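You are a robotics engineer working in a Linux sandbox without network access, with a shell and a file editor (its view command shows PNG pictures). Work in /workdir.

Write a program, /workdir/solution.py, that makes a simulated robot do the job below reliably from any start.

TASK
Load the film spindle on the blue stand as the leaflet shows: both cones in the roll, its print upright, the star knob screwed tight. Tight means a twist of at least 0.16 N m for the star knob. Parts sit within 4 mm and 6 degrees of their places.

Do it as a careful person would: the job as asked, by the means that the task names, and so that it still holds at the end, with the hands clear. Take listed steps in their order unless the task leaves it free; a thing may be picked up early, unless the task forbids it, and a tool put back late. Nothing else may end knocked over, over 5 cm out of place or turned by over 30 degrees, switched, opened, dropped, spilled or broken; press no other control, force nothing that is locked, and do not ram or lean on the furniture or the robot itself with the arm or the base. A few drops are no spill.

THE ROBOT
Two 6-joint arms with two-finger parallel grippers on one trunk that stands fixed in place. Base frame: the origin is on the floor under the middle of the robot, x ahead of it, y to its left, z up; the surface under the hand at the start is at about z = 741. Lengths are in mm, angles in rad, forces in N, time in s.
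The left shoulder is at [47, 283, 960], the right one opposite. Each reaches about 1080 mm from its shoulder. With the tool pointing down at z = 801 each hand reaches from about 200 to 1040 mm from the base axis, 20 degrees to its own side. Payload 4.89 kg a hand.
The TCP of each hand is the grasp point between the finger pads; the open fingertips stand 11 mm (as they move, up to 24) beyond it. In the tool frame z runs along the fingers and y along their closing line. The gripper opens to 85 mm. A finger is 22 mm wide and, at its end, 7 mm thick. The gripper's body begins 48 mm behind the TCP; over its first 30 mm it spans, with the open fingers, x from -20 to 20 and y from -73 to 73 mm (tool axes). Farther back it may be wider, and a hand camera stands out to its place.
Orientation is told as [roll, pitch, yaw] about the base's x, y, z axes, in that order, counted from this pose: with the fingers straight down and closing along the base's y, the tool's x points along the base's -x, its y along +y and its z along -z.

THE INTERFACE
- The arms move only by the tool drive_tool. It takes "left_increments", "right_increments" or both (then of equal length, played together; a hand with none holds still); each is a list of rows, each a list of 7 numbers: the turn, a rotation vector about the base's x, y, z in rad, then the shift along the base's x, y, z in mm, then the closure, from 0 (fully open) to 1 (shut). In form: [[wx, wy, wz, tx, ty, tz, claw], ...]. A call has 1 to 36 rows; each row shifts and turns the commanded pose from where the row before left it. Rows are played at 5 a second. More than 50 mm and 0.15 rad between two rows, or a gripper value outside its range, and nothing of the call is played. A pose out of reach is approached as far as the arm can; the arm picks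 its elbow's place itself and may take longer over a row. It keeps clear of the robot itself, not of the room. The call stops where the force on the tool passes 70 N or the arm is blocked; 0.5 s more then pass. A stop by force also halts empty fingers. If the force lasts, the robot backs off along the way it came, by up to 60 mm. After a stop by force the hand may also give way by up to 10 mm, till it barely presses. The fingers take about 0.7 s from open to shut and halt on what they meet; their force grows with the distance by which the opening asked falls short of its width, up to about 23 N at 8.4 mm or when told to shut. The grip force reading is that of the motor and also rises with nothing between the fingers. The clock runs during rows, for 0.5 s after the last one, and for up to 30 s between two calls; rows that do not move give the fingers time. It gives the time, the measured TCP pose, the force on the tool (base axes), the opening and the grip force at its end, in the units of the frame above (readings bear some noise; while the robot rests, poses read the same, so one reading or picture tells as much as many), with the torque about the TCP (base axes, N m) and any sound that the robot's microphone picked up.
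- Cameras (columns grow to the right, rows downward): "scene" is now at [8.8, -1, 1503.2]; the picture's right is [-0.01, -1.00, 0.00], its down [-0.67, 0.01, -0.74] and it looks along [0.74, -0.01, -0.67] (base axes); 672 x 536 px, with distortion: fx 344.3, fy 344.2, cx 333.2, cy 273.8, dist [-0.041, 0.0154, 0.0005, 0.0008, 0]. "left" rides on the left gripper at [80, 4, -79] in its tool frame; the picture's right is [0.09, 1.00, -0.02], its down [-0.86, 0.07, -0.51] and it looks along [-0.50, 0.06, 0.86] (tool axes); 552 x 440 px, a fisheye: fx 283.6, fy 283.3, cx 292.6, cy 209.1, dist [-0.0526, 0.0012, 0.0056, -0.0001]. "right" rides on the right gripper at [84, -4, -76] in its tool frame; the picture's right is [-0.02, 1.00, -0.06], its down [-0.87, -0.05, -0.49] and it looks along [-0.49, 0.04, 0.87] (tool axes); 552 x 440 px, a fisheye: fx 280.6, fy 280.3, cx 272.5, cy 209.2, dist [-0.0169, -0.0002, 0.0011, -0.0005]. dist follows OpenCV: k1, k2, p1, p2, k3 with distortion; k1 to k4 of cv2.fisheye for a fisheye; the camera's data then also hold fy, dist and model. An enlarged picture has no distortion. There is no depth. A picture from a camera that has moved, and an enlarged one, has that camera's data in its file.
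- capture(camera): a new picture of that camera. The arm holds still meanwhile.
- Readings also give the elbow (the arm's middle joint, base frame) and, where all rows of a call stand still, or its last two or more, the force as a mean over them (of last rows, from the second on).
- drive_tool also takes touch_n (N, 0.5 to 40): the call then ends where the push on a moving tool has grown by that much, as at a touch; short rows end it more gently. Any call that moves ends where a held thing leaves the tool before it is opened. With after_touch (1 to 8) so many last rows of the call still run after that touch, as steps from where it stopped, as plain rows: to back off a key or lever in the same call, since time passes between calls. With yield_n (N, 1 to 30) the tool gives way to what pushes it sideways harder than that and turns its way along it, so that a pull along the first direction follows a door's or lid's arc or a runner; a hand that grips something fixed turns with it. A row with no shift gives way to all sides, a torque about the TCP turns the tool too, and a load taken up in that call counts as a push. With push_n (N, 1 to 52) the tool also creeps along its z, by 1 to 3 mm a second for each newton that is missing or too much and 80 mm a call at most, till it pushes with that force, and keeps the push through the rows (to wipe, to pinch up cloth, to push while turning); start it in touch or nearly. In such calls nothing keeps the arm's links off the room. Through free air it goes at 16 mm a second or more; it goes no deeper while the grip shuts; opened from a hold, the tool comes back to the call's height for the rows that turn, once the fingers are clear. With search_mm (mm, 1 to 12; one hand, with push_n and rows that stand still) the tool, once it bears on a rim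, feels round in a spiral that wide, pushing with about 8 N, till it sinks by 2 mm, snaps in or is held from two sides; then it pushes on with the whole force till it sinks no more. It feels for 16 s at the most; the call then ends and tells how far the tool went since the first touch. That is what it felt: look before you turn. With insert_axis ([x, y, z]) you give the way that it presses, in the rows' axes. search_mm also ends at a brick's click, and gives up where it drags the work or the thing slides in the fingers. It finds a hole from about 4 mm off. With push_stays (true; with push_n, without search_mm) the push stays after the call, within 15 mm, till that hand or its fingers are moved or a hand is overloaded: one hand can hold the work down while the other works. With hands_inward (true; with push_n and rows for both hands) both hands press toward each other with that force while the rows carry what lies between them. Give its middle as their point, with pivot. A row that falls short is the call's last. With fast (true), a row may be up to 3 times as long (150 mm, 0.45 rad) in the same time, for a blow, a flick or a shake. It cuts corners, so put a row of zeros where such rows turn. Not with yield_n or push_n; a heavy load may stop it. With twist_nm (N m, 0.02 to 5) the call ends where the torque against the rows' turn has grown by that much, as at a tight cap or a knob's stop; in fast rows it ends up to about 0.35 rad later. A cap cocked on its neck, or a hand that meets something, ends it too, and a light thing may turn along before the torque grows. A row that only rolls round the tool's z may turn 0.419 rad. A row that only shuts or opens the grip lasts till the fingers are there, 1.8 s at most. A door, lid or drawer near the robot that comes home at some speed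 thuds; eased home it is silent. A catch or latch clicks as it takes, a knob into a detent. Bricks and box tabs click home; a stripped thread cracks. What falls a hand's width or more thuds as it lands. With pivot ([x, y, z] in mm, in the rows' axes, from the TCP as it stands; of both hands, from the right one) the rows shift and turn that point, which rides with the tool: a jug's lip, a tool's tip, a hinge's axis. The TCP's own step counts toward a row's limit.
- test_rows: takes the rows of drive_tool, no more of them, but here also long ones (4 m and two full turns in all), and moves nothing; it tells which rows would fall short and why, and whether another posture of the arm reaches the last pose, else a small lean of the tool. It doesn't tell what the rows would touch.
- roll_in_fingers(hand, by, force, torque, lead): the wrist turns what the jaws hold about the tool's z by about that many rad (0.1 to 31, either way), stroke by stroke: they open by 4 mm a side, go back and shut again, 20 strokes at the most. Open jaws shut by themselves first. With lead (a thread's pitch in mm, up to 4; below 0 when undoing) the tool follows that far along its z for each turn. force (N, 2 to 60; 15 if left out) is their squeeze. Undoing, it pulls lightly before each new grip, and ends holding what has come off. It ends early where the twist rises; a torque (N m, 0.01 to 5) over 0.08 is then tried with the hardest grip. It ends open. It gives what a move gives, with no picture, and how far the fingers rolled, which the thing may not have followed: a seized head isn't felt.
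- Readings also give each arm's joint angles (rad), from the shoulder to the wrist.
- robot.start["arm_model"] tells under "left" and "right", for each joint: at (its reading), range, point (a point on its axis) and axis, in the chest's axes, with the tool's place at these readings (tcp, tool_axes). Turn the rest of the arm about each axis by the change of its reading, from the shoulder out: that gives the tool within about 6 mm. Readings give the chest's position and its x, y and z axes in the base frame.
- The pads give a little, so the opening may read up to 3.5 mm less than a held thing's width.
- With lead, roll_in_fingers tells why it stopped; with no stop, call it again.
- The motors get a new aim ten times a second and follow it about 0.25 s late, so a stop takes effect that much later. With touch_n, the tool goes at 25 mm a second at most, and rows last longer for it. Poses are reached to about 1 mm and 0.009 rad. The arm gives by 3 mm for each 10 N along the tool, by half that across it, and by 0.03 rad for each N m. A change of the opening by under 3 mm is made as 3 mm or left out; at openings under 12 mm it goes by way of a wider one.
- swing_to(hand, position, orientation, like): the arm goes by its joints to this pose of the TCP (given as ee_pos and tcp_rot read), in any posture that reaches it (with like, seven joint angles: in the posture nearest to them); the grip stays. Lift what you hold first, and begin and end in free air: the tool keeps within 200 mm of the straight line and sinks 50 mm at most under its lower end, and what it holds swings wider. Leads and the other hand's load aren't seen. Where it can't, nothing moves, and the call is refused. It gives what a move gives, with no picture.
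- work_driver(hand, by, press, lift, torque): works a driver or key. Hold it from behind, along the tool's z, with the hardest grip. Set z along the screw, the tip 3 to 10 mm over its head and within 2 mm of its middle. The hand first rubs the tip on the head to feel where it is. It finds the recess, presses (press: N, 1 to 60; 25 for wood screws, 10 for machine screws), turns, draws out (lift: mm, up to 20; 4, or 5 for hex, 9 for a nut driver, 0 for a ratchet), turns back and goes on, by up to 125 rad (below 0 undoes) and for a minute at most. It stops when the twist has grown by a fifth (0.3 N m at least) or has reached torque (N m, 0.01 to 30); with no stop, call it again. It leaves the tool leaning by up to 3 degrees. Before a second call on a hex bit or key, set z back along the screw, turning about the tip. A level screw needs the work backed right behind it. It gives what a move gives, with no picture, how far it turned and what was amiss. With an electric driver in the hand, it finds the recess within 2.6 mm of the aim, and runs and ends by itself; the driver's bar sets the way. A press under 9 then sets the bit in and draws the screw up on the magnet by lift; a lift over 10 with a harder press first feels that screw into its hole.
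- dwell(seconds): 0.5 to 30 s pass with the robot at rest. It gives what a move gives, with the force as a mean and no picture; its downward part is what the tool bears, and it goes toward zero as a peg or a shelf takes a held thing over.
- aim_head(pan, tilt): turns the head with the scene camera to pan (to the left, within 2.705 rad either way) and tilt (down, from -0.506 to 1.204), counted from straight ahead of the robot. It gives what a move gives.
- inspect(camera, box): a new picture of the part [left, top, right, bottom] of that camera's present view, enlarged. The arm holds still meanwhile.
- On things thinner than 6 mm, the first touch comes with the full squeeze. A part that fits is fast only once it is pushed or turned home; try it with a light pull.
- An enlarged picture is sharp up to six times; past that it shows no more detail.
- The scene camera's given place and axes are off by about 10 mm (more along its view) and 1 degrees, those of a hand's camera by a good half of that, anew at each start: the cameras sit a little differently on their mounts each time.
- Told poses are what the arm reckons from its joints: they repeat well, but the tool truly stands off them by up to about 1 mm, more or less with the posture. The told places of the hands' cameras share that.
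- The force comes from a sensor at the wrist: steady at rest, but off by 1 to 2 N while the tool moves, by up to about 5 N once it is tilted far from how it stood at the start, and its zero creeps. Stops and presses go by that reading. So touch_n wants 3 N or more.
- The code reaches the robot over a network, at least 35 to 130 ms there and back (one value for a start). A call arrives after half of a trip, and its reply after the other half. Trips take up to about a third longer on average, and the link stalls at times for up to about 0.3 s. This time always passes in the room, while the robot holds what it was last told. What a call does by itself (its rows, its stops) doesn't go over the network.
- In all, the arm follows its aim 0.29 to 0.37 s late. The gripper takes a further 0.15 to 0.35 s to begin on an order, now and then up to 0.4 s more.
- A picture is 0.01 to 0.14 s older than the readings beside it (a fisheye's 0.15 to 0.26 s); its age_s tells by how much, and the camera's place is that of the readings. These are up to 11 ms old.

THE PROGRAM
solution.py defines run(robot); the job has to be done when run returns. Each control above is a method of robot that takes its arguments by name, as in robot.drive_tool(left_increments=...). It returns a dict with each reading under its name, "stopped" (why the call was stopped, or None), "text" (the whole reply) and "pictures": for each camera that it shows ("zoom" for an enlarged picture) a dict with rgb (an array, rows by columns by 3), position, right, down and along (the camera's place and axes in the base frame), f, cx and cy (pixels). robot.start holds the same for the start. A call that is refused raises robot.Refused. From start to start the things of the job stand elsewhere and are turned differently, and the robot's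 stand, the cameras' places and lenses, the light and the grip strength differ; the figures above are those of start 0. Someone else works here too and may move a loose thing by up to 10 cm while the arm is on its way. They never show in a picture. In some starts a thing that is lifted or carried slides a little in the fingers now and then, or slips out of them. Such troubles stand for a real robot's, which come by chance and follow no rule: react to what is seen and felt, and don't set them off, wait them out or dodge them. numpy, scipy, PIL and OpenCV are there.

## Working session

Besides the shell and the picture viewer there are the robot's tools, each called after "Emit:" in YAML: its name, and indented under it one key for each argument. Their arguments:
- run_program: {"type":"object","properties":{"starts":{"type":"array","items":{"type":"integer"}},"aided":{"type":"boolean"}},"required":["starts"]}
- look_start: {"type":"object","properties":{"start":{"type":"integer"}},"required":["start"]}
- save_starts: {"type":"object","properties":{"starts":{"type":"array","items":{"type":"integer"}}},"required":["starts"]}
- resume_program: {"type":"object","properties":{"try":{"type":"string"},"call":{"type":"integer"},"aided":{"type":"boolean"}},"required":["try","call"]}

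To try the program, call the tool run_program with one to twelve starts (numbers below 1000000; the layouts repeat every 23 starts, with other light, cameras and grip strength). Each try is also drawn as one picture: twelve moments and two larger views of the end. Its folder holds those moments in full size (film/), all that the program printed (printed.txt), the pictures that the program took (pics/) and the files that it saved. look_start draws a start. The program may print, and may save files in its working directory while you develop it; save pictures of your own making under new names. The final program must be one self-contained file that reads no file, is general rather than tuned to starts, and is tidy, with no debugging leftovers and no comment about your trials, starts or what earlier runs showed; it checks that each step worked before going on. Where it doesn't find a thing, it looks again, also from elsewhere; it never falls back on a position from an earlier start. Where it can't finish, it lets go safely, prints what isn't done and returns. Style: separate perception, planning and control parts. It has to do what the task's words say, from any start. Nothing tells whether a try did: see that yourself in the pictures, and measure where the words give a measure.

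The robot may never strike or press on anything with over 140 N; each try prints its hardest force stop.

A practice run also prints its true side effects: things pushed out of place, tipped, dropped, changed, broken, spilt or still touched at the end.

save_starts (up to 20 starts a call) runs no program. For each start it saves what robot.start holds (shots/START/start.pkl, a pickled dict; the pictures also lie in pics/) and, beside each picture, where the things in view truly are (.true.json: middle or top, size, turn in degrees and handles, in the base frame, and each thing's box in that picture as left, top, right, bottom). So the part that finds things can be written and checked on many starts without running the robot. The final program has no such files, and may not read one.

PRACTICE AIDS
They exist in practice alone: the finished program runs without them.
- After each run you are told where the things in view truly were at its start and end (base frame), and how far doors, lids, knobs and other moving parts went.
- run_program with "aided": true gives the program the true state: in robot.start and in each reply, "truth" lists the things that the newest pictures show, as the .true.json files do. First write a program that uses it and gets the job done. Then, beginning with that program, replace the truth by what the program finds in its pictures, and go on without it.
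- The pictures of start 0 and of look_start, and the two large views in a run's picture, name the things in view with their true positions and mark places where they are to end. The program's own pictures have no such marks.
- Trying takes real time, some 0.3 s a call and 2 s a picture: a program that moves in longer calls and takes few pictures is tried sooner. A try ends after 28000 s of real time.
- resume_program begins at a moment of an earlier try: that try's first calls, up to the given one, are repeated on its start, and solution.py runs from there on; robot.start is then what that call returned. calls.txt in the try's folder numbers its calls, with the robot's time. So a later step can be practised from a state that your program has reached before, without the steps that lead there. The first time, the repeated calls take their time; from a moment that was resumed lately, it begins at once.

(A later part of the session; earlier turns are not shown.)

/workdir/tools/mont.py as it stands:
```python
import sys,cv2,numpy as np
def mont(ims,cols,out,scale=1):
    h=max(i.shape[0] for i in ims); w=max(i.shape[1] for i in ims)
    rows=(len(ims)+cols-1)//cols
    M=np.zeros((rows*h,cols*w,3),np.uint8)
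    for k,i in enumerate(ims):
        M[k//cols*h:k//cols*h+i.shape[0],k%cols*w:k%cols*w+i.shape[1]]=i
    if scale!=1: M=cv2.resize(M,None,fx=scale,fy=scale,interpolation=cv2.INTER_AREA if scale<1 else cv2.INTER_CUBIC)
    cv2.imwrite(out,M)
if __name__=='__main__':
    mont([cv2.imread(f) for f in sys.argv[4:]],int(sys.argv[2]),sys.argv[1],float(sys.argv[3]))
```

```bash
cd /workdir && cat src/50_job.py; cat dev/hooks.py dev/lib.py dev/show.py
```

```text
class Job:
    """Runs the leaflet's steps, checking each."""
    TRIES = 6
    # Azimuth, lean and distance of the views by which a hand's camera is calibrated on the stand.
    CALIBRATION_VIEWS = [(0, 0, 340), (-75, 0, 215), (0, 42, 200), (75, 0, 215), (0, -15, 230)]
    # Offsets (ahead, aside, turn) for further tries when a part does not go on at once.
    NUDGES = [(0, 0, 0), (0, 0, 0), (1, 0, 1), (-1, 0, -1), (0, 1, -1), (0, -1, 1), (-1, 0, 1), (1, 0, -1),
              (0, 0, 2), (0, 0, -2), (2, 0, 0), (-2, 0, 0)]

    def __init__(self, robot):
        self.link, self.bench = Link(robot), Bench()
        self.arms = {side: Arm(self.link, side) for side in ("left", "right")}
        self.head = Camera(self.link, "scene")
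        self.planner = Planner(robot.start, self.bench)
        self.stands = {}  # the stand as each arm measures it

    # ---- moving about

    def travel(self, arm, pose):
        hang = max(arm.pose.pos[2] - 24 - arm.load.bottom[2], 0) if arm.held else None
        arm.move(*self.planner.route(arm.side, arm.pose, pose, arm.hand.opening, hang))

    def park(self, but=None):
        """Takes the arms to their sides, out of each other's way and of the head's view."""
        for arm in self.arms.values():
            rest = Pose(attitude(0), (470, 500 if arm.side == "left" else -500, self.bench.travel_height(80)))
            if arm is not but and norm(arm.pose.pos - rest.pos) > 40:
                self.travel(arm, rest)

    def face(self, arm, target, azimuth, lean, distance):
        """Brings the hand's camera to bear on target; tells whether it could."""
        heading = self.planner.arms[arm.side].heading(target)
        pose = self.planner.viewpoint(arm.side, target, heading + azimuth, lean, distance)
        if pose:
            self.park(but=arm)
            self.travel(arm, pose)
        return pose is not None

    # ---- looking about

    def table_views(self):
        """Two enlarged views from the head that cover the work top."""
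        self.park()
        (near, right), (far, left) = self.bench.table.min(0), self.bench.table.max(0)
        middle, z = (left + right) / 2, self.bench.z
        return [self.head.zoom([(near, edge, z), (near, inner, z), (far, middle, z)])
                for edge, inner in ((left, middle - 50), (right, middle + 50))]

    def overlook(self):
        """Finds the table, the leaflet, the stand and the loose things from the head."""
        bench = self.bench
        self.park()
        for pan in (0.0, 0.3, -0.3):
            self.link.call("aim_head", pan=pan, tilt=0.76)
            self.link.call("dwell", seconds=0.5)
            bench.table = find_table(self.head.capture(), bench.z)
            if bench.table is not None:
                views = self.table_views()
                bench.leaflet = find_leaflet(views, bench.table, bench.z)
                seen = find_things(views, bench.ground(), bench.z, bench.scale)
                bench.note([thing for thing in seen if thing.shape is not STAND])
                bench.stand = next((thing for thing in seen if thing.shape is STAND), None)
                if bench.stand:
                    return views
        raise Trouble("the blue stand is nowhere to be seen")

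    def calibrate_hand(self, arm):
        stand, sightings = self.bench.stand, []
        for azimuth, lean, distance in self.CALIBRATION_VIEWS:
            if not self.face(arm, stand.middle, azimuth * DEG, lean * DEG, distance):
                continue
            view = arm.camera.zoom(stand.middle, 110 if sightings else 150)
            blockers = [arm.hand] + self.bench.loose
            for rough in find_things([view], self.bench.ground(stand.bottom, 250), stand.bottom[2], stand.scale,
                                     LOOKS[:1], blockers)[:1]:
                yaw = stand.yaw + wrap(rough.yaw - stand.yaw, STAND.period)
                seen = fit_standing(view, standing(STAND, rough.bottom, rough.scale, yaw), 2, 3, DEG, blockers=blockers)
                sightings.append((view, seen))
                arm.camera.error, stand = calibrate(sightings, stand)
        if len(sightings) < 3:
            raise Trouble(f"the {arm.side} hand's camera could not measure the stand")
        self.stands[arm.side] = self.bench.stand = stand
        self.bench.z, self.bench.scale = stand.bottom[2], stand.scale

    def prepare(self):
        """Finds the things, and puts all three cameras right by the stand."""
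        views, rough = self.overlook(), self.bench.stand
        for arm in self.arms.values():
            self.calibrate_hand(arm)
        camera, stand = views[0].told, self.bench.stand
        self.head.error = Pose(pos=camera.local(stand.middle) - camera.local(rough.middle) * stand.scale / rough.scale)
        views = [View(view.picture, self.head.error) for view in views]
        self.bench.leaflet = find_leaflet(views, self.bench.table, self.bench.z)

    def survey(self):
        """Brings the places of the loose things up to date."""
        self.take_in(self.table_views(), self.bench.ground())

    def take_in(self, views, ground, shape=None, hand=None):
        """Notes the loose things, or those of one shape, that the views show; gives them."""
        bench = self.bench
        shapes = {shape} if shape else {HOLDER} | {step.shape for step in STEPS[len(bench.stack):]}
        looks = [look for look in LOOKS if look.shape in shapes or (look.shape is HOLDER and SPINDLE in shapes)]
        seen = find_things(views, ground, bench.z, bench.scale, looks, bench.stack + ([hand] if hand else []))
        eye = views[0].camera.pos
        seen = [thing for thing in seen if not any(part.hides(thing.middle[None], eye)[0] for part in bench.stack[1:])]
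        bench.note(seen)
        return [thing for thing in seen if thing in bench.loose and shape in (None, thing.shape)]

    def search(self, shape):
        """Looks over the table with the hands' cameras for what the head cannot see."""
        bench = self.bench
        behind = [thing.bottom + 110 * unit(thing.bottom * (1, 1, 0)) for thing in bench.each(ROLL) + [bench.stand]]
        spots = behind + [np.array([x, y, bench.z]) for y in (-400, -130, 130, 400) for x in (650, 950)]
        for spot in spots:
            for arm in sorted(self.arms.values(), key=lambda each: norm(self.planner.arms[each.side].base - spot)):
                if self.face(arm, spot, 0, 5 * DEG, 400):
                    if self.take_in([arm.camera.zoom(spot, 230)], bench.ground(spot, 330), shape, arm.hand):
                        return
                    if not any(spot is each for each in behind):
                        break
        raise Trouble(f"the {shape.name} is nowhere to be seen")

    def locate(self, step):
        self.survey()
        if not self.bench.each(step.shape):
            self.search(step.shape)
        return max(self.bench.each(step.shape), key=lambda thing: (thing.axis[2] < 0) == step.inverted)

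    # ---- taking a part

    def take(self, step, thing, grip):
        """Looks at the thing from above and from close by, then grips it."""
        arm, bench = self.arms[grip.side], self.bench
        if self.face(arm, thing.bottom, 0, 15 * DEG, 400):
            bench.forget(thing)
            view = arm.camera.zoom([thing.bottom, thing.top], 130)
            seen = self.take_in([view], bench.ground(thing.bottom, 220), thing.shape, arm.hand)
            thing = next((other for other in seen if norm(other.bottom - thing.bottom) < 25
                          and other.axis @ thing.axis > 0), None)
            if not thing:
                raise Trouble(f"the {step.name} is no longer where it was")

        def grasp(part):
            lobes = wrap(part.yaw - grip.azimuth, KNOB.period) if part.shape is KNOB else 0
            return step.grasp(part.bottom, part.scale, grip.azimuth + lobes, grip.lean, grip.wall)

        back = turn(UP * grip.azimuth) @ X * -30 * grip.lean / FULL_LEAN
        self.travel(arm, grasp(thing).shifted(back + 45 * UP))
        guess = bench.each(HOLDER)[0] if thing.shape is SPINDLE else thing
        view = arm.camera.zoom([guess.bottom, guess.top], guess.shape.radius + 20)
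        guess = standing(guess.shape, (*guess.bottom[:2], self.stands[arm.side].bottom[2]), bench.scale, guess.yaw,
                         guess.axis[2] < 0)
        close = fit_standing(view, guess, 2, 0.5, 0.3 * DEG, scale=0.005, blockers=[arm.hand])
        if close.support < 0.4:
            raise Trouble(f"the {step.name} is no longer where it was")
        close = fit_spindle(view, close, [arm.hand]) if thing.shape is SPINDLE else close
        arm.open(step.opening)
        arm.move(grasp(close).shifted(30 * UP))
        if arm.feel(grasp(close), 4):
            if arm.pose.pos[2] > grasp(close).pos[2] + 3:
                raise Trouble(f"the fingers met something on their way down to the {step.name}")
            arm.move(arm.pose.shifted(UP))
        arm.shut()
        bench.forget(thing)
        if abs(arm.hand.opening - step.width * close.scale) > 4:
            raise Trouble(f"the fingers did not get the {step.name}")
        closing = arm.pose.rot[:, 1]
        arm.hold(replace(close, pose=close.pose.shifted(closing * ((arm.pose.pos - grasp(close).pos) @ closing))))
        return arm

    def measure_load(self, arm, step):
        """Measures how the part lies in the fingers; gives the view."""
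        load = arm.load
        far_end = load.bottom - 25 * UP if load.shape in (SPINDLE, KNOB) else load.top
        view = arm.camera.zoom([load.on_axis(20) if load.shape in (SPINDLE, KNOB) else load.bottom, far_end],
                               load.shape.radius + 14)
        closing = arm.pose.rot[:, 1]
        ahead = unit(np.cross(closing, load.axis))
        frame = Pose(np.column_stack([ahead, np.cross(load.axis, ahead), load.axis]),
                     load.bottom + unit(load.top - load.bottom) * (step.tips + 8))
        fits = []
        for doubt in (1, 3):
            spread = [2 * doubt, 1, 2 * doubt, DEG, (1.5 if step.tips > 50 else 4) * doubt * DEG,
                      3 * DEG if load.shape.period else 0, 0]
            fits.append(EdgeFit(view, load, frame, spread, [arm.hand]).solve())
        best = fits[1] if fits[1].support > fits[0].support + 0.05 else fits[0]
        if best.support > 0.3:
            arm.hold(best)
        return view

    # ---- fitting a part

    def measure_axis(self, arm, view):
        """Where the socket or the spindle's tip is, from the view of the held part where that shows it."""
        stand = self.stands[arm.side]
        guide = {SPINDLE: stand, KNOB: self.seated(STEPS[-2], arm)}.get(arm.held.shape)
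        if guide:
            seen = fit_standing(view, guide, 1.5, 1, 0.3 * DEG, 0.5 * DEG, blockers=[arm.hand, arm.load] + self.bench.stack[:1])
            if seen.support > 0.4:
                return seen.top[:2]
        return stand.top[:2]

    def seated(self, step, arm):
        """The step's part as it should stand once fitted."""
        stand = self.stands[arm.side]
        return standing(step.shape, stand.on_axis(step.seat), stand.scale, stand.yaw, step.inverted)

    def aligned(self, arm, foot, twist=0.0):
        """The tool's pose that holds the part upright on foot, the spindle square with its socket."""
        load = arm.load
        pose = arm.pose.turned(np.cross(unit(load.top - load.bottom), UP), load.bottom)
        if load.shape is SPINDLE:
            pose = pose.turned(UP * (wrap(self.stands[arm.side].yaw - load.yaw, SPINDLE.period) + twist), load.bottom)
        return pose.shifted(foot - load.bottom)

    def start_on(self, arm, step, grip):
        """Carries the part over the stand and starts it into the socket or onto the spindle."""
        stand, load = self.stands[arm.side], arm.load
        mouth = stand.top if step.shape is SPINDLE else self.seated(STEPS[0], arm).top
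        depth, play = {SPINDLE: (7, 0.7), KNOB: (3, 1.3)}.get(step.shape, (26, 3))
        hover = arm.pose.turned(UP * wrap(grip.goal_azimuth - grip.azimuth), load.bottom)
        self.travel(arm, hover.shifted(mouth + 18 * UP - load.bottom))
        for ahead, aside, twist in self.NUDGES:
            nudge = turn(UP * grip.goal_azimuth) @ (ahead, aside, 0) * play
            for _ in range(3):
                foot = np.append(self.measure_axis(arm, self.measure_load(arm, step)), mouth[2] + 7)
                before, hover = arm.pose, self.aligned(arm, foot + nudge, 3 * DEG * twist)
                arm.settle(hover, play / 2.5)
                if norm((hover.pos - before.pos)[:2]) < 4:
                    break
            if not arm.feel(hover.shifted(-UP * (7 + depth)), 3.5, stride=min(play * 1.5, 3)):
                return
            arm.move(hover)
        raise Trouble(f"the {step.name} does not go on")

    def slide_home(self, arm, step):
        seat = self.seated(step, arm).bottom[2]
        for force in (6, 8, 10, 12):
            arm.feel(arm.pose.shifted(UP * (seat - 4 - arm.load.bottom[2])), force)
            if arm.load.bottom[2] < seat + 1.5:
                return
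            arm.move(arm.pose.shifted(3 * UP))
            self.measure_load(arm, step)
            arm.move(self.aligned(arm, np.append(self.stands[arm.side].top[:2], arm.load.bottom[2])))
        arm.feel(arm.pose.shifted(-8 * UP), 5)

    def let_go(self, arm):
        """Opens the fingers and draws the hand up from what they held."""
        arm.open(min(arm.hand.opening + 16, 85))
        arm.move(arm.pose.shifted(35 * UP), stride=20)

    def measure_fitted(self, arm, step):
        """The step's part on the spindle as the hand's camera now sees it, or None."""
        seat = self.seated(step, arm)
        ends = [seat.bottom, seat.on_axis(60) if step.shape is SPINDLE else seat.top + 8 * UP]
        view = arm.camera.zoom(ends, step.shape.radius + 15)
        blockers = [arm.hand, self.stands[arm.side]] + self.bench.stack
        yaws = (0, 15, 30, 45) if step.shape is KNOB else (0,)
        guesses = [replace(seat, pose=seat.pose.turned(UP * yaw * DEG, seat.bottom).shifted(UP * lift))
                   for yaw, lift in product(yaws, (0, 7))]
        best = max((fit_standing(view, guess, 1.2, 2.5, 1.2 * DEG, 6 * DEG, blockers=blockers) for guess in guesses),
                   key=lambda thing: thing.support)
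        return best if best.support > 0.35 else None

    def check_fitted(self, arm, step):
        """Looks whether the step's part sits in its place."""
        seat = self.seated(step, arm)
        for azimuth in (0, 40 * DEG):
            self.face(arm, seat.on_axis(30) if step.shape is SPINDLE else seat.middle, azimuth, 35 * DEG,
                      150 + 1.5 * step.shape.radius)
            part = self.measure_fitted(arm, step)
            if part and norm(part.bottom - seat.bottom) < 3 and norm(part.axis - seat.axis) < 3 * DEG:
                return True
        return False

    # ---- screwing the knob down

    def twist(self, arm, angle, row, **guards):
        """Turns the tool clockwise about its own axis, following the thread if it holds the knob."""
        count = int(np.ceil(abs(angle) / row))
        axis, lead = arm.pose.rot[:, 2], THREAD_PITCH / (2 * np.pi) if arm.held else 0.0
        return arm.play([np.concatenate([axis, axis * lead]) * angle / count] * count + [np.zeros(6)] * 2, **guards)

    def roll_of(self, arm):
        return wrap(bearing(-arm.pose.rot[:, 0]) - self.planner.arms[arm.side].heading(arm.pose.pos))

    def regrip_knob(self, arm, step):
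        """Winds the open hand back and takes the knob anew; gives the wrist's idle torque."""
        arm.open(step.opening)
        self.twist(arm, self.roll_of(arm) - 130 * DEG, 0.4)
        knob = self.measure_fitted(arm, step)
        if not knob:
            raise Trouble("the star knob is not on the spindle")
        azimuth = bearing(-arm.pose.rot[:, 0])
        foot = np.append(self.stands[arm.side].top[:2], knob.bottom[2])
        arm.settle(step.grasp(foot, knob.scale, azimuth + wrap(knob.yaw - azimuth, KNOB.period), 0.0), 0.6)
        idle = arm.reading("ft_torque")[2]
        arm.shut()
        if abs(arm.hand.opening - step.width * knob.scale) > 4:
            raise Trouble("the fingers did not get the star knob")
        arm.hold(knob)
        return idle

    def screw_down(self, arm, step):
        arm.feel(arm.pose.shifted(-6 * UP), 3.5, stride=1)
        idle = arm.reading("ft_torque")[2]
        for _ in range(14):
            if self.twist(arm, self.roll_of(arm) + 165 * DEG, 0.2, twist_nm=0.11):
                for _ in range(12):
                    if abs(arm.reading("ft_torque")[2] - idle) >= TIGHT_TWIST:
                        return
                    self.twist(arm, 0.025, 0.025)
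            idle = self.regrip_knob(arm, step)
        raise Trouble("the star knob does not get tight")

    # ---- the steps

    def attempt(self, step):
        thing, stand = self.locate(step), self.bench.stand
        goal = stand.on_axis(step.seat)
        grip = self.planner.transfer(step, thing, goal, stand.yaw if step.shape is SPINDLE else None)
        if not grip:
            raise Trouble(f"no arm can bring the {step.name} to the stand")
        arm = self.take(step, thing, grip)
        self.start_on(arm, step, grip)
        if step.shape is KNOB:
            self.screw_down(arm, step)
        else:
            self.slide_home(arm, step)
        self.let_go(arm)
        arm.open(85)
        if not self.check_fitted(arm, step):
            raise Trouble(f"the {step.name} does not sit in its place")
        self.bench.stack.append(self.seated(step, arm))

    def free_hands(self):
        for arm in self.arms.values():
            if arm.closure > 0:
                self.let_go(arm)
                arm.open(85)

    def fit(self, step):
        for _ in range(self.TRIES):
            try:
                return self.attempt(step)
            except Trouble as trouble:
                print(f"Trying again: {trouble}.")
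                self.free_hands()
        raise Trouble(f"the {step.name} could not be fitted")


THREAD_PITCH, TIGHT_TWIST = 1.5, 0.24


def run(robot):
    job = Job(robot)
    try:
        job.prepare()
        for step in STEPS:
            job.fit(step)
        print("Done: the spindle is loaded and the star knob is tight.")
    except Trouble as trouble:
        print(f"Stopped: {trouble}. Not done: {', '.join(step.name for step in STEPS[len(job.bench.stack):])}.")
    job.park()


# ======== development hooks (not part of the final program)
import pickle as _pk, traceback as _tb, sys as _sys
np.set_printoptions(precision=1,suppress=True,linewidth=250)
_LOG=[]; _TR=open('trace.txt','w'); _S={'t':0,'job':None,'truth':None}
def _say(*a): print(f"[{_S['t']:.0f}]",*a,file=_TR,flush=True)
def _where():
    f=_sys._getframe(2); n=[]
    while f:
        if f.f_code.co_qualname.startswith('Job.') and '<' not in f.f_code.co_qualname: n.append(f.f_code.co_name)
        f=f.f_back
    return '<'.join(n[:2])
_call=Link.call
def _c(self,control,**a):
    r=_call(self,control,**a); _S['t']=r.get('time',_S['t'])
    if r.get('truth'): _S['truth']=r['truth']
    if control in('capture','inspect'):
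        P=list(r['pictures'].values())[0]; P['id']=len(_LOG)
        _LOG.append(dict(cam=a['camera'],tag=_where(),t=_S['t'],pic={**P,'rgb':cv2.imencode('.png',P['rgb'])[1]},truth=r.get('truth'),fits=[],
            state={k:v for k,v in self.readings.items() if k not in('pictures','text','arm_model','truth')}))
        _S['truth']=r.get('truth')
    elif control=='drive_tool':
        h=list(a)[0].split('_')[0]; g={k:v for k,v in a.items() if 'incr' not in k}
        _say('  mv',_where(),h[0],len(list(a.values())[0]),g or '','p',r[h+'_ee_pos'],'r',r[h+'_tcp_rot'],'F',r[h+'_ft_force'],'Tz',r[h+'_ft_torque'][2],'w',r[h+'_grip_width'],(r['stopped'] or '')[:34],r.get('heard') or '')
    return r
Link.call=_c
def _enc(t): return ('hand',t.pose.rot,t.pose.pos,t.opening) if isinstance(t,Hand) else (t.shape.name,t.pose.rot,t.pose.pos,t.scale,t.support)
_solve=EdgeFit.solve
def _s(self):
    r=_solve(self); i=self.view.picture.get('id')
    if i is not None:
        _LOG[i]['fits'].append(dict(guess=_enc(self.guess),fit=_enc(r),cam=(self.view.camera.rot,self.view.camera.pos),frame=(self.frame.rot,self.frame.pos),spread=self.spread.sum(0),blockers=[_enc(b) for b in self.blockers]))
        if _LOG[i]['cam']!='scene':
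            tr=[t for t in _LOG[i]['truth'] or [] if t['name'].split()[-1]==r.shape.name.split()[-1]]
            tr=min(tr,key=lambda t:norm(r.middle-t['centre'])) if tr else None
            _say('  fit',i,_where(),r.shape.name,f'sup {r.support:.2f} sc {r.scale:.3f}','at',r.bottom,'d',r.bottom-self.guess.bottom,'tilt',r.axis[:2]/DEG,f'yaw {r.yaw/DEG:.1f}' if r.shape.period else '',
                 *(('| err',r.middle-tr['centre'],'tilt',tr['tilt'],f"dyaw {wrap(r.yaw-tr['yaw']*DEG,r.shape.period)/DEG:.1f}" if r.shape.period else '') if tr else ()))
    return r
EdgeFit.solve=_s
_cal=calibrate
def calibrate(s,g):
    e,st=_cal(s,g); _say('CAL',len(s),e.pos,turn_between(np.eye(3),e.rot)/DEG*10,st.bottom,f'{st.yaw/DEG:.1f} {st.scale:.4f}'); return e,st
_tf=Planner.transfer
def _t(self,step,thing,*a,**k):
    g=_tf(self,step,thing,*a,**k); _say('PLAN',step.name,thing.bottom,g and [x if isinstance(x,(str,int)) else round(x/DEG) for x in g]); return g
Planner.transfer=_t
_ti=Trouble.__init__
def _tin(self,m): _ti(self,m); _say('TROUBLE',m)
Trouble.__init__=_tin
_run=run
def run(robot):
    try: _run(robot)
    finally: _pk.dump(_LOG,open('log.pkl','wb')); _say('END')
import sys,glob,pickle,time,os
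sys.path.insert(0,'/workdir/tools')
from mont import mont
for _f in sorted(glob.glob('/workdir/src/*.py')): exec(compile(open(_f).read(),_f,'exec'))
np.set_printoptions(precision=2,suppress=True,linewidth=200)
def draw(view,things,blockers=(),size=480,tag='',crop=None,flip=None):
    im=np.ascontiguousarray(view.picture['rgb'][...,::-1]); im=(255*(im/255.)**0.8).astype(np.uint8)
    o=np.zeros(2)
    if crop is not None:
        uv=view.project(things[0].edges(view.camera.pos)[0]); c=(uv.min(0)+uv.max(0))/2; r=(uv.max(0)-uv.min(0)).max()/2*crop
        o=np.maximum(c-r,0).astype(int); e=(c+r).astype(int); im=im[o[1]:e[1],o[0]:e[0]]
    k=size/max(im.shape); im=cv2.resize(im,None,fx=k,fy=k,interpolation=cv2.INTER_CUBIC if k>1 else cv2.INTER_AREA)
    for t,col in zip(things,[(255,0,255),(0,255,255),(255,255,0),(0,0,255)]*9):
        p,_=t.edges(view.camera.pos); ok=np.ones(len(p),bool)
        for b in blockers: ok&=~b.hides(p,view.camera.pos)
        for u in (view.project(p[ok])-o+.5)*k-.5:
            if np.abs(u).max()<5000: cv2.circle(im,(int(u[0]*16),int(u[1]*16)),14,col,-1,cv2.LINE_AA,4)
    if flip if flip is not None else view.camera.pos[2]<1400: im=np.ascontiguousarray(im[::-1,::-1])
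    cv2.putText(im,tag,(3,16),0,0.5,(0,0,0),3);cv2.putText(im,tag,(3,16),0,0.5,(255,255,255),1)
    return im
def tool(state,h): return Pose(Rotation.from_euler('xyz',state[h+'_tcp_rot']).as_matrix()@FINGERS_DOWN,state[h+'_ee_pos'])
from lib import *
SH={s.name:s for s in (STAND,HOLDER,SPINDLE,PULLEY,PLATE,ROLL,DISC,KNOB)}
def dec(e): return Hand(Pose(e[1],e[2]),e[3]) if e[0]=='hand' else Thing(SH[e[0]],Pose(e[1],e[2]),e[3],e[4])
def load(d):
    L=pickle.load(open(glob.glob(f'/workdir/runs/*{d}/log.pkl')[-1] if '/' not in d else d,'rb'))
    return L
def view(l):
    P=dict(l['pic']); P['rgb']=cv2.imdecode(P['rgb'],1); v=View(P)
    if l['fits']: v.camera=Pose(*l['fits'][0]['cam'])
    return v
if __name__=='__main__':
    ims=[]; size=int(os.environ.get('S',480))
    for a in sys.argv[1:]:
        if 'start' in a: L=load(a); continue
        l=L[int(a)]; best={}
        for f in l['fits']:
            if f['fit'][0] in SH and f['fit'][4]>=best.get(f['fit'][0],[0]*5)[4]: best[f['fit'][0]]=f['fit']
        hd=[dec(b) for f in l['fits'][:1] for b in f['blockers'] if b[0]=='hand']
        ims.append(draw(view(l),[] if os.environ.get('RAW') else [dec(e) for e in best.values()],hd,size,f"{a} {l['tag'][:22]} "+' '.join(f'{e[4]:.2f}' for e in best.values())))
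    mont(ims,min(len(ims),1920//size),'/workdir/my/m1.png')
```

```bash
cd /workdir && ls runs | tail -30; ls runs/016_start13; cut -c1-230 runs/016_start13/trace.txt | sed -n 30,140p
```

```text
003_start6
005_start52
006_start52
007_start52
008_start52
009_start52
010_start52
011_start52
012_start52
013_start52
014_start0
014_start1
014_start14
014_start18
014_start19
014_start2
014_start3
014_start4
014_start5
014_start8
015_start10
015_start11
015_start12
015_start13
015_start15
015_start17
015_start7
015_start9
016_start13
017_start13
calls.txt
film
film.png
log.pkl
pics
printed.txt
solution.py
trace.txt
[42]   fit 9 calibrate_hand<prepare stand sup 0.66 sc 1.008 at [704.6  64.4 742.5] d [ 0. -0. -0.] tilt [0.  0.1] yaw -30.1 | err [-2.4 -2.6  4.1] tilt 0 dyaw -0.1
[42] CAL 2 [3.6 0.7 0.4] [-0.6  4.8  1.2] [707.4  66.9 745.7] -30.1 0.9930
[46]   mv travel<face r 15  p [661.1, 42.2, 867.6] r [0.006, -0.729, 0.473] F [-1.4, 0.5, 1.2] Tz -0.1 w 85.1  
[46]   fit 10 calibrate_hand<prepare stand sup 0.58 sc 0.978 at [700.9  63.7 745.7] d [1.5 0.8 0. ] tilt [-0.  -0.2] yaw -30.0 | err [-6.1 -3.4  6.9] tilt 0 dyaw -0.0
[46]   fit 10 calibrate_hand<prepare stand sup 0.58 sc 0.978 at [700.9  63.7 745.7] d [ 0.  0. -0.] tilt [-0.  -0.3] yaw -30.0 | err [-6.1 -3.3  6.9] tilt 0 dyaw -0.0
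[46] CAL 3 [ 3.8 -1.5  6.6] [-0.1  5.4 -1. ] [707.4  66.7 738.8] -29.9 0.9943
[50]   mv travel<face r 15  p [700.2, 96.2, 882.9] r [-0.005, 0.0, 1.787] F [-0.3, 0.1, -0.1] Tz 0.0 w 85.1  
[50]   fit 11 calibrate_hand<prepare stand sup 0.61 sc 0.999 at [706.8  67.3 738.8] d [-2.6  0.5  0. ] tilt [-0.2  0.1] yaw -29.9 | err [-0.3  0.3  0.3] tilt 0 dyaw 0.1
[50]   fit 11 calibrate_hand<prepare stand sup 0.60 sc 0.999 at [706.7  67.2 738.8] d [-0.  -0.1  0. ] tilt [-0.3  0. ] yaw -30.0 | err [-0.3  0.2  0.3] tilt 0 dyaw 0.0
[50] CAL 4 [ 3.4 -1.8  7. ] [-0.3  6.4 -1.3] [707.1  66.7 739. ] -29.8 0.9924
[54]   mv travel<face r 14  p [730.7, 79.4, 897.5] r [-0.002, -0.005, 0.482] F [-0.7, 0.2, -0.4] Tz -0.01 w 85.1  
[54]   fit 12 calibrate_hand<prepare stand sup 0.72 sc 0.993 at [707.4  67.  739. ] d [-1.8  0.3  0. ] tilt [ 0.1 -0. ] yaw -29.8 | err [0.4 0.  0.4] tilt 0 dyaw 0.2
[54]   fit 12 calibrate_hand<prepare stand sup 0.72 sc 0.993 at [707.4  67.  739. ] d [-0.  0. -0.] tilt [ 0.1 -0. ] yaw -29.8 | err [0.4 0.  0.4] tilt 0 dyaw 0.2
[54] CAL 5 [ 3.4 -2.   7.1] [-0.4  6.3 -1.3] [707.2  66.8 738.9] -29.8 0.9923
[59]   mv travel<park r 19  p [469.6, -500.2, 1079.2] r [0.002, 0.006, 0.0] F [-0.5, 0.4, -0.2] Tz 0.0 w 85.1  
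[59] PLAN spindle [934.7 165.2 745.8] ['left', 0, 42, 1, -24]
[65]   mv travel<face l 15  p [840.9, 177.8, 1041.1] r [0.002, -0.26, -0.132] F [-0.6, 0.4, 0.0] Tz -0.02 w 85.1  
[65]   fit 15 take_in<take holder sup 0.93 sc 0.991 at [932.9 165.  738.9] d [ 2.2 -0.1  0. ] tilt [-0. -0.] yaw -6.8 | err [-1.1  0.   0.3] tilt 0 dyaw 0.2
[65]   fit 15 take_in<take spindle sup 0.52 sc 0.991 at [932.9 165.  745.8] d [-0. -0.  0.] tilt [0.  0.1] yaw -6.8 | err [-1.   0.2 -0.6] tilt 0 dyaw 4.2
[68]   mv travel<take l 12  p [895.1, 165.0, 930.0] r [-0.005, -0.733, -0.002] F [-0.5, 0.6, -0.5] Tz -0.04 w 85.1  
[68]   fit 16 take<attempt holder sup 0.82 sc 0.985 at [934.2 165.7 738.1] d [ 1.3  0.7 -0.3] tilt [ 0.1 -0. ] yaw -6.9 | err [ 0.3  0.7 -0.6] tilt 0 dyaw 0.1
[68]   fit 16 take<attempt spindle sup 0.81 sc 0.985 at [934.7 165.7 745. ] d [ 0.5 -0.   0. ] tilt [ 0.2 -0. ] yaw -6.9 | err [ 1.   0.6 -2.1] tilt 0 dyaw 4.1
[70]   mv take<attempt l 2  p [895.1, 165.0, 930.1] r [-0.005, -0.733, -0.002] F [-0.3, 0.6, -0.6] Tz -0.04 w 35.6  
[72]   mv take<attempt l 3  p [926.8, 165.8, 913.5] r [0.005, -0.733, -0.002] F [-0.3, 0.4, -0.2] Tz -0.03 w 35.6  
[74]   mv take<attempt l 8 {'touch_n': 4} p [926.8, 165.9, 883.6] r [0.005, -0.733, -0.002] F [0.0, 0.7, -0.1] Tz -0.04 w 35.6  
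[76]   mv take<attempt l 3  p [926.8, 166.1, 883.6] r [-0.003, -0.733, -0.002] F [-0.3, 0.4, 0.8] Tz -0.03 w 12.8  
[82]   mv travel<start_on l 25  p [699.8, 70.2, 921.3] r [-0.004, -0.736, -0.412] F [-0.9, 0.0, -2.7] Tz 0.04 w 12.8  
[82]   fit 17 measure_load<start_on spindle sup 0.87 sc 0.985 at [707.7  66.6 782.2] d [ 0.3 -0.2 -0.5] tilt [-0.6  0.4] yaw -29.4 | err [ 0.7  0.3 -2.9] tilt 0 dyaw 4.6
[82]   fit 17 measure_load<start_on spindle sup 0.89 sc 0.985 at [707.9  66.5 782.2] d [ 0.5 -0.3 -0.5] tilt [-1.1  0.6] yaw -29.7 | err [ 0.   0.6 -2.9] tilt 0 dyaw 4.3
[82]   fit 17 measure_axis<start_on stand sup 0.63 sc 0.987 at [707.4  68.  738.3] d [ 0.5  0.1 -0.2] tilt [-0.2  0.1] yaw -30.0 | err [ 0.3  1.  -0.4] tilt 0 dyaw 0.0
[83]   mv start_on<attempt l 3  p [700.7, 71.7, 911.4] r [0.001, -0.724, -0.424] F [-0.4, -0.1, -1.8] Tz 0.04 w 12.8  
[84]   mv start_on<attempt l 3  p [700.8, 70.4, 911.3] r [0.001, -0.724, -0.424] F [-0.6, 0.5, -2.2] Tz -0.01 w 12.8  
[86]   mv start_on<attempt l 3  p [700.7, 70.5, 911.3] r [0.001, -0.724, -0.424] F [-0.6, 0.6, -2.4] Tz -0.02 w 12.8  
[89]   mv start_on<attempt l 15 {'touch_n': 3.5} p [700.4, 70.5, 902.6] r [0.002, -0.724, -0.433] F [-0.3, 0.3, 0.8] Tz -0.03 w 12.8 stopped in row 13 (left hand): the 
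[90]   mv start_on<attempt l 3  p [701.3, 70.7, 911.2] r [0.002, -0.724, -0.424] F [-0.7, 0.0, -3.2] Tz 0.04 w 12.8  
[90]   fit 18 measure_load<start_on spindle sup 0.82 sc 0.985 at [708.   67.9 771.6] d [ 0.1 -0.4 -0.4] tilt [-0.2  0.2] yaw -29.5 | err [-0.4  1.2 -3.5] tilt 1 dyaw 4.5
[90]   fit 18 measure_load<start_on spindle sup 0.81 sc 0.985 at [708.1  67.8 771.6] d [ 0.2 -0.5 -0.5] tilt [-0.4  0.3] yaw -29.7 | err [-0.6  1.3 -3.5] tilt 1 dyaw 4.3
[90]   fit 18 measure_axis<start_on stand sup 0.70 sc 0.987 at [707.9  67.8 737.5] d [ 1.  -0.  -0.9] tilt [-0.2  0.1] yaw -29.9 | err [ 0.9  0.8 -1.1] tilt 0 dyaw 0.1
[92]   mv start_on<attempt l 3  p [701.6, 70.7, 911.7] r [-0.004, -0.716, -0.43] F [-0.7, 0.6, -2.8] Tz -0.04 w 12.8  
[93]   mv start_on<attempt l 3  p [701.6, 70.7, 912.0] r [0.002, -0.722, -0.433] F [-0.4, 0.4, -3.0] Tz -0.02 w 12.8  
[94]   mv start_on<attempt l 3  p [701.9, 69.4, 911.3] r [0.002, -0.722, -0.433] F [-0.9, 0.0, -2.7] Tz 0.04 w 12.8  
[97]   mv start_on<attempt l 14 {'touch_n': 3.5} p [701.5, 70.4, 902.5] r [0.011, -0.719, -0.438] F [-0.3, -0.3, 0.2] Tz 0.03 w 12.8 stopped in row 12 (left hand): the 
[98]   mv start_on<attempt l 3  p [701.9, 70.7, 911.8] r [-0.002, -0.716, -0.431] F [-1.0, 0.2, -3.1] Tz 0.03 w 12.8  
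[98]   fit 19 measure_load<start_on spindle sup 0.84 sc 0.985 at [707.2  67.9 772.8] d [-0.2 -0.   0.6] tilt [0.3 0.2] yaw -29.4 | err [-0.3  1.2 -2.3] tilt 1 dyaw 5.6
[98]   fit 19 measure_load<start_on spindle sup 0.84 sc 0.985 at [707.2  67.9 772.8] d [-0.2  0.   0.7] tilt [0.2 0.2] yaw -29.4 | err [-0.5  1.3 -2.2] tilt 1 dyaw 5.6
[98]   fit 19 measure_axis<start_on stand sup 0.68 sc 0.987 at [707.9  67.7 738. ] d [ 1.1 -0.2 -0.5] tilt [-0.2  0.1] yaw -30.0 | err [ 0.9  0.7 -0.7] tilt 0 dyaw -0.0
[100]   mv start_on<attempt l 3  p [701.9, 69.3, 910.9] r [0.004, -0.723, -0.386] F [-0.7, 0.2, -2.4] Tz 0.0 w 12.8  
[101]   mv start_on<attempt l 3  p [703.4, 69.2, 911.0] r [0.009, -0.714, -0.396] F [-0.8, 0.3, -3.4] Tz 0.01 w 12.8  
[103]   mv start_on<attempt l 3  p [702.5, 70.1, 911.7] r [-0.002, -0.715, -0.389] F [-0.5, 0.0, -2.8] Tz 0.02 w 12.8  
[106]   mv start_on<attempt l 15 {'touch_n': 3.5} p [702.4, 69.9, 897.4] r [0.002, -0.723, -0.391] F [-0.7, 0.1, -2.2] Tz 0.03 w 12.8  
[108]   mv slide_home<attempt l 5 {'touch_n': 6} p [701.8, 69.8, 885.6] r [0.003, -0.729, -0.393] F [-1.3, -0.2, 0.1] Tz 0.07 w 12.8 stopped in row 5 (left hand): the  
[110]   mv let_go<attempt l 2  p [701.8, 69.8, 885.6] r [0.003, -0.728, -0.393] F [-1.1, 0.0, -0.3] Tz 0.04 w 28.4  
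[112]   mv let_go<attempt l 6  p [702.1, 69.4, 920.3] r [0.003, -0.729, -0.393] F [-0.9, 0.0, -0.9] Tz 0.05 w 28.4  
[114]   mv attempt<fit l 2  p [702.1, 69.4, 920.2] r [0.003, -0.729, -0.393] F [-0.8, -0.1, -1.1] Tz 0.04 w 85.1  
[115]   mv travel<face l 6  p [692.1, 72.6, 870.9] r [0.002, -0.609, -0.319] F [-0.4, 0.4, -0.1] Tz -0.02 w 85.1  
[115]   fit 20 measure_fitted<check_fitted spindle sup 0.85 sc 0.987 at [707.2  68.  747. ] d [ 0.4  0.2 -0.3] tilt [ 0.1 -0. ] yaw -30.0 | err [ 0.3  1.  -1.8] tilt 0 dyaw 2.0
[115]   fit 20 measure_fitted<check_fitted spindle sup 0.55 sc 0.987 at [706.9  68.1 752.4] d [ 0.1  0.2 -2. ] tilt [-0.1  0. ] yaw -29.9 | err [-0.2  1.1  3.5] tilt 0 dyaw 2.1
[120]   mv travel<park l 20  p [469.9, 501.1, 1078.0] r [0.002, 0.002, 0.005] F [0.5, 0.2, 0.0] Tz -0.01 w 85.1  
[120] PLAN brass pulley [760.6 233.5 738.9] ['left', 0, 42, 1, -15]
[126]   mv travel<face l 12  p [666.9, 239.8, 1035.5] r [0.002, -0.265, -0.078] F [-0.2, 0.9, -0.8] Tz -0.05 w 85.1  
[126]   fit 23 take_in<take brass pulley sup 0.81 sc 0.989 at [760.5 233.3 738.9] d [-2.2 -0.2  0. ] tilt [-0. -0.]  | err [-0.5  0.3 -0.5] tilt 0 
[129]   mv travel<take l 10  p [724.1, 233.1, 808.0] r [0.002, -0.733, 0.002] F [-0.5, 0.8, 0.0] Tz -0.07 w 85.1  
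[129]   fit 24 take<attempt brass pulley sup 0.86 sc 0.989 at [760.2 233.7 737.9] d [-0.2  0.4 -0.5] tilt [-0.1 -0. ]  | err [-0.8  0.7 -1.5] tilt 0 
[130]   mv take<attempt l 2  p [724.1, 233.1, 808.0] r [0.0, -0.733, 0.002] F [-0.5, 0.6, -0.2] Tz -0.06 w 73.3  
[132]   mv take<attempt l 3  p [754.7, 234.1, 791.5] r [0.0, -0.731, 0.002] F [-0.7, 0.6, -0.4] Tz -0.06 w 73.3  
[134]   mv take<attempt l 7 {'touch_n': 4} p [755.3, 233.1, 763.2] r [0.0, -0.733, 0.002] F [-0.5, 0.8, 0.0] Tz -0.06 w 73.3  
[136]   mv take<attempt l 3  p [755.3, 232.9, 763.2] r [0.001, -0.733, -0.002] F [0.0, 0.9, 1.9] Tz -0.05 w 50.8  
[140]   mv travel<start_on l 17  p [702.3, 69.3, 994.5] r [-0.002, -0.738, -0.258] F [-0.4, 1.0, -1.7] Tz -0.07 w 50.8  
[140]   fit 25 measure_load<start_on brass pulley sup 0.72 sc 0.989 at [708.1  68.  969. ] d [ 0.9  0.  -0.2] tilt [-0.4  0.2]  | err [ 0.1  1.  -1.4] tilt 0 
[140]   fit 25 measure_load<start_on brass pulley sup 0.54 sc 0.989 at [714.6  66.  964.9] d [ 7.4 -2.  -4.4] tilt [ 6.6 -1.8]  | err [ 7.2 -1.2 -5.6] tilt 0 
[141]   mv start_on<attempt l 3  p [701.4, 69.1, 984.0] r [-0.005, -0.73, -0.265] F [-0.6, 1.1, -2.0] Tz -0.07 w 50.8  
[144]   mv start_on<attempt l 12 {'touch_n': 3.5} p [701.2, 69.3, 951.1] r [0.007, -0.726, -0.265] F [-0.4, 0.4, -1.3] Tz 0.0 w 50.8  
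[152]   mv slide_home<attempt l 33 {'touch_n': 6} p [701.6, 68.6, 795.2] r [0.005, -0.732, -0.263] F [-0.6, 0.5, 0.3] Tz -0.01 w 50.8 stopped in row 33 (left hand): the 
[153]   mv let_go<attempt l 2  p [701.6, 68.6, 795.2] r [0.005, -0.732, -0.263] F [-0.7, 0.5, -0.1] Tz -0.02 w 67.7  
[155]   mv let_go<attempt l 6  p [701.7, 68.7, 829.8] r [0.005, -0.732, -0.263] F [-0.6, 0.4, -1.0] Tz -0.03 w 67.7  
[156]   mv attempt<fit l 2  p [701.7, 68.7, 829.7] r [0.005, -0.732, -0.263] F [0.0, 0.7, -1.1] Tz -0.08 w 85.1  
[160]   mv travel<face l 14  p [678.3, 77.0, 882.4] r [0.005, -0.607, -0.319] F [-0.4, 0.4, 0.4] Tz -0.02 w 85.1  
[160]   fit 26 measure_fitted<check_fitted brass pulley sup 0.97 sc 0.987 at [706.4  67.7 770.7] d [-0.5 -0.2  0.6] tilt [-0.4  0.3]  | err [-0.6  0.7 -0.7] tilt 0 
[160]   fit 26 measure_fitted<check_fitted brass pulley sup 0.97 sc 0.987 at [706.3  67.7 770.8] d [-0.5 -0.1 -6.3] tilt [-0.4  0.2]  | err [-0.7  0.7 -0.7] tilt 0 
[165]   mv travel<park l 20  p [469.9, 500.4, 1078.8] r [-0.004, 0.002, 0.004] F [0.8, 0.1, -0.3] Tz 0.0 w 85.1  
[165] PLAN lower plate [674.2 352.4 738.9] ['left', 0, 42, 1, -15]
[170]   mv travel<face l 9  p [580.6, 341.9, 1034.7] r [0.004, -0.262, 0.106] F [-0.1, 1.1, 0.2] Tz -0.04 w 85.1  
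[170]   fit 29 take_in<take side plate sup 0.48 sc 0.949 at [666.7 351.1 738.9] d [0.5 0.6 0. ] tilt [0.1 0.1]  | err [-8.3 -0.9 -0.6] tilt 0 
[170]   fit 29 take_in<take side plate sup 0.66 sc 0.987 at [674.2 351.8 738.9] d [-0.  -0.7  0. ] tilt [-0.   0.1]  | err [-0.8 -0.3  0.1] tilt 0 
[173]   mv travel<take l 9  p [637.8, 352.3, 833.2] r [-0.005, -0.733, 0.005] F [-0.9, 0.5, -0.1] Tz -0.05 w 85.1  
[173]   fit 30 take<attempt side plate sup 0.69 sc 0.985 at [674.6 351.8 737.8] d [ 0.4  0.  -0.7] tilt [-0.1  0. ]  | err [-0.3 -0.2 -1. ] tilt 0 
[174]   mv take<attempt l 2  p [637.8, 352.2, 833.2] r [-0.005, -0.733, 0.005] F [-1.1, 0.5, -0.2] Tz -0.05 w 69.1  
[176]   mv take<attempt l 3  p [669.4, 352.0, 816.5] r [0.007, -0.738, -0.003] F [-0.5, 0.9, -0.1] Tz -0.1 w 69.1  
[178]   mv take<attempt l 7 {'touch_n': 4} p [668.4, 352.2, 786.7] r [-0.005, -0.727, -0.004] F [-0.2, 0.4, 0.2] Tz -0.05 w 69.1  
[180]   mv take<attempt l 3  p [668.3, 352.1, 787.1] r [-0.005, -0.727, -0.004] F [-0.1, 0.7, 0.5] Tz -0.07 w 47.2  
[184]   mv travel<start_on l 20  p [700.4, 69.2, 1019.2] r [-0.003, -0.729, -0.263] F [-0.5, 0.9, -1.2] Tz -0.06 w 47.2  
[184]   fit 31 measure_load<start_on side plate sup 0.68 sc 0.985 at [706.4  67.8 969.6] d [-0.2  0.2 -0.2] tilt [-0.1  0. ]  | err [-0.6  0.8 -1.1] tilt 0 
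[184]   fit 31 measure_load<start_on side plate sup 0.68 sc 0.985 at [706.4  67.8 969.6] d [-0.2  0.2 -0.2] tilt [-0.1  0. ]  | err [-0.6  0.8 -1.1] tilt 0 
[186]   mv start_on<attempt l 3  p [700.6, 69.5, 1008.5] r [-0.003, -0.729, -0.263] F [-0.6, 0.4, -1.1] Tz 0.01 w 47.2  
[189]   mv start_on<attempt l 13 {'touch_n': 3.5} p [701.4, 69.3, 975.1] r [-0.003, -0.731, -0.263] F [-1.0, 0.6, -0.5] Tz -0.03 w 47.2  
[196]   mv slide_home<attempt l 31 {'touch_n': 6} p [701.1, 69.4, 830.4] r [-0.004, -0.735, -0.264] F [-1.0, 0.5, 4.4] Tz -0.01 w 47.2  
[198]   mv let_go<attempt l 2  p [701.2, 69.4, 830.3] r [-0.004, -0.735, -0.264] F [-0.7, 0.4, -0.1] Tz -0.02 w 63.5  
[200]   mv let_go<attempt l 6  p [701.0, 69.4, 862.7] r [-0.004, -0.735, -0.264] F [-0.9, 0.8, -1.0] Tz -0.05 w 63.5  
[202]   mv attempt<fit l 2  p [701.0, 69.4, 862.6] r [-0.004, -0.735, -0.264] F [-0.6, 0.7, -0.8] Tz -0.05 w 85.1  
[206]   mv travel<face l 16  p [636.0, 90.7, 944.7] r [0.0, -0.614, -0.311] F [-0.5, 0.5, 0.3] Tz -0.03 w 85.1  
[206]   fit 32 measure_fitted<check_fitted side plate sup 0.76 sc 0.987 at [707.1  67.6 781.3] d [ 0.2 -0.2 -0.2] tilt [-0.1 -0. ]  | err [ 0.1  0.6 -1.5] tilt 0 
[206]   fit 32 measure_fitted<check_fitted side plate sup 0.78 sc 0.987 at [707.   67.7 781.4] d [ 0.1 -0.2 -7.1] tilt [-0.1 -0. ]  | err [ 0.   0.7 -1.4] tilt 0 
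[210]   mv travel<park l 15  p [470.2, 499.6, 1078.4] r [-0.004, 0.007, -0.005] F [-0.3, 0.1, 0.0] Tz -0.01 w 85.1  
[210] PLAN film roll [ 923.1 -125.8  738.9] ['right', 15, 42, -1, 15]
[216]   mv travel<face r 16  p [829.4, -142.2, 1034.8] r [-0.002, -0.264, 0.18] F [-0.9, 0.4, 0.5] Tz -0.02 w 85.1  
[216]   fit 35 take_in<take film roll sup 0.92 sc 0.986 at [ 921.3 -125.4  738.9] d [0.2 0.4 0. ] tilt [ 0.1 -0. ]  | err [-0.5 -0.4  0. ] tilt 0 
[216]   fit 35 take_in<take film roll sup 0.11 sc 0.993 at [966.6 -45.  738.9] d [-0.5  2.8  0. ] tilt [-0.   0.2]  | err [44.6 80.2  0.5] tilt 0 
[216]   fit 35 take_in<take film roll sup 0.12 sc 1.013 at [1034.    13.   738.9] d [2.8 0.8 0. ] tilt [0.2 0.2]  | err [112.2 138.2   1.7] tilt 0 
[220]   mv travel<take r 13  p [895.1, -174.9, 905.7] r [0.003, -0.737, 0.26] F [-1.5, 0.6, 1.1] Tz -0.09 w 85.1  
[220]   fit 36 take<attempt film roll sup 0.82 sc 0.990 at [ 921.6 -125.4  738.7] d [ 0.2  0.  -0.2] tilt [0.2 0.1]  | err [-0.2 -0.3  0.1] tilt 0 
[222]   mv take<attempt r 2  p [895.1, -174.9, 905.9] r [0.003, -0.737, 0.26] F [-1.5, 0.6, 1.1] Tz -0.09 w 42.5  
```

View /workdir/start0/pics/000_scene.png

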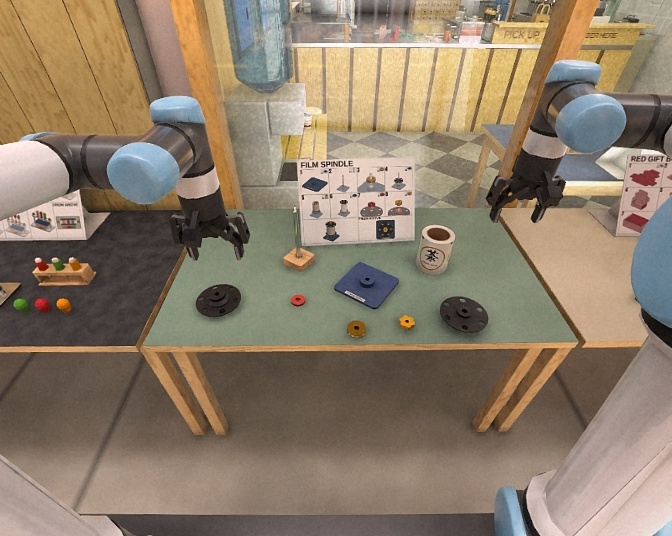

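```bash
cd /workdir && S=640 python3 dev/show.py 016_start13 16 17 19 20 26 32; cut -c1-230 runs/016_start13/trace.txt | sed -n 141,165p
```

```text
[223]   mv take<attempt r 3  p [924.4, -165.9, 890.1] r [-0.005, -0.726, 0.265] F [-2.0, 0.4, 1.0] Tz -0.1 w 42.5  
[225]   mv take<attempt r 7 {'touch_n': 4} p [924.6, -167.1, 861.4] r [0.003, -0.737, 0.26] F [-1.5, 0.5, 1.3] Tz -0.08 w 42.5  
[227]   mv take<attempt r 3  p [924.1, -166.5, 862.4] r [0.0, -0.737, 0.264] F [-1.0, 1.4, 3.7] Tz -0.05 w 21.6  
[231]   mv travel<start_on r 20  p [711.0, 24.9, 1093.8] r [0.001, -0.737, 0.262] F [-1.7, 0.4, -3.1] Tz -0.07 w 21.6  
[231]   fit 37 measure_load<start_on film roll sup 0.72 sc 0.990 at [705.2  63.6 970.1] d [-3.2 -2.7 -0. ] tilt [0.9 1. ]  | err [ 1.2  0.6 -0.5] tilt 0 
[231]   fit 37 measure_load<start_on film roll sup 0.81 sc 0.990 at [705.3  63.8 971.5] d [-3.1 -2.5  1.3] tilt [-0.3 -0.5]  | err [-0.  -0.7  0.8] tilt 0 
[233]   mv start_on<attempt r 3  p [712.9, 29.5, 1082.3] r [-0.007, -0.728, 0.267] F [-1.8, 0.5, -3.0] Tz -0.09 w 21.6  
[233]   fit 38 measure_load<start_on film roll sup 0.84 sc 0.990 at [706.4  67.3 959.5] d [ 0.  -0.2 -0.2] tilt [ 0.2 -0.2]  | err [-0.4 -1.   0.8] tilt 0 
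[233]   fit 38 measure_load<start_on film roll sup 0.84 sc 0.990 at [706.4  67.2 959.5] d [ 0.  -0.2 -0.2] tilt [ 0.2 -0.2]  | err [-0.4 -1.   0.8] tilt 0 
[234]   mv start_on<attempt r 3  p [714.3, 29.1, 1083.0] r [-0.007, -0.729, 0.267] F [-2.2, 0.6, -3.2] Tz -0.1 w 21.6  
[237]   mv start_on<attempt r 12 {'touch_n': 3.5} p [712.9, 28.8, 1050.7] r [-0.014, -0.728, 0.272] F [-1.8, 0.8, -3.0] Tz -0.1 w 21.6  
[244]   mv slide_home<attempt r 29 {'touch_n': 6} p [713.3, 29.1, 919.0] r [-0.01, -0.729, 0.27] F [-1.7, 0.5, -1.3] Tz -0.1 w 21.6 stopped in row 29 (right hand): th 
[245]   mv let_go<attempt r 2  p [713.3, 29.1, 919.1] r [-0.01, -0.729, 0.269] F [-2.1, 0.6, 1.2] Tz -0.13 w 37.3  
[247]   mv let_go<attempt r 6  p [712.9, 28.9, 954.0] r [-0.01, -0.729, 0.27] F [-1.8, 0.7, 0.6] Tz -0.11 w 37.6  
[249]   mv attempt<fit r 2  p [713.1, 28.4, 954.0] r [-0.01, -0.729, 0.269] F [-0.7, -1.5, 1.5] Tz -0.13 w 85.1  
[252]   mv travel<face r 11  p [655.2, 40.7, 987.2] r [0.002, -0.614, 0.475] F [-1.7, 0.5, 1.1] Tz -0.07 w 85.1  
[252]   fit 39 measure_fitted<check_fitted film roll sup 0.87 sc 0.992 at [707.   69.4 795.1] d [-0.2  2.7 -0.4] tilt [-0.8  4.1]  | err [ 1.1 -0.1 -0.6] tilt 4 
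[252]   fit 39 measure_fitted<check_fitted film roll sup 0.35 sc 0.992 at [705.2  68.2 801.5] d [-2.   1.4 -0.9] tilt [-2.2  2.5]  | err [-2.2 -3.1  6. ] tilt 4 
[255]   mv travel<face r 10  p [686.0, 13.2, 988.4] r [-0.009, -0.607, 1.183] F [-1.1, 0.6, 0.1] Tz -0.12 w 85.1  
[255]   fit 40 measure_fitted<check_fitted film roll sup 0.90 sc 0.992 at [706.8  69.9 794.8] d [-0.4  3.1 -0.6] tilt [-1.   4.2]  | err [ 0.8  0.4 -0.8] tilt 4 
[255]   fit 40 measure_fitted<check_fitted film roll sup 0.90 sc 0.992 at [706.8  69.9 794.9] d [-0.4  3.1 -7.6] tilt [-1.   4.2]  | err [ 0.8  0.4 -0.8] tilt 4 
[255] TROUBLE the film roll does not sit in its place
[259]   mv travel<park r 17  p [470.2, -500.4, 1077.7] r [0.006, -0.005, -0.002] F [-0.4, 0.7, -0.2] Tz 0.0 w 85.1  
[265]   mv travel<face l 16  p [775.9, 88.1, 1046.1] r [-0.005, -0.087, -0.264] F [-0.3, 1.0, 0.3] Tz -0.02 w 85.1  
[265]   fit 43 take_in<search film roll sup 0.11 sc 0.996 at [961.9  18.2 738.9] d [ 1.1 -0.9  0. ] tilt [ 0.1 -0.1]  | err [257.  -55.9 -56.4] tilt 4 
```

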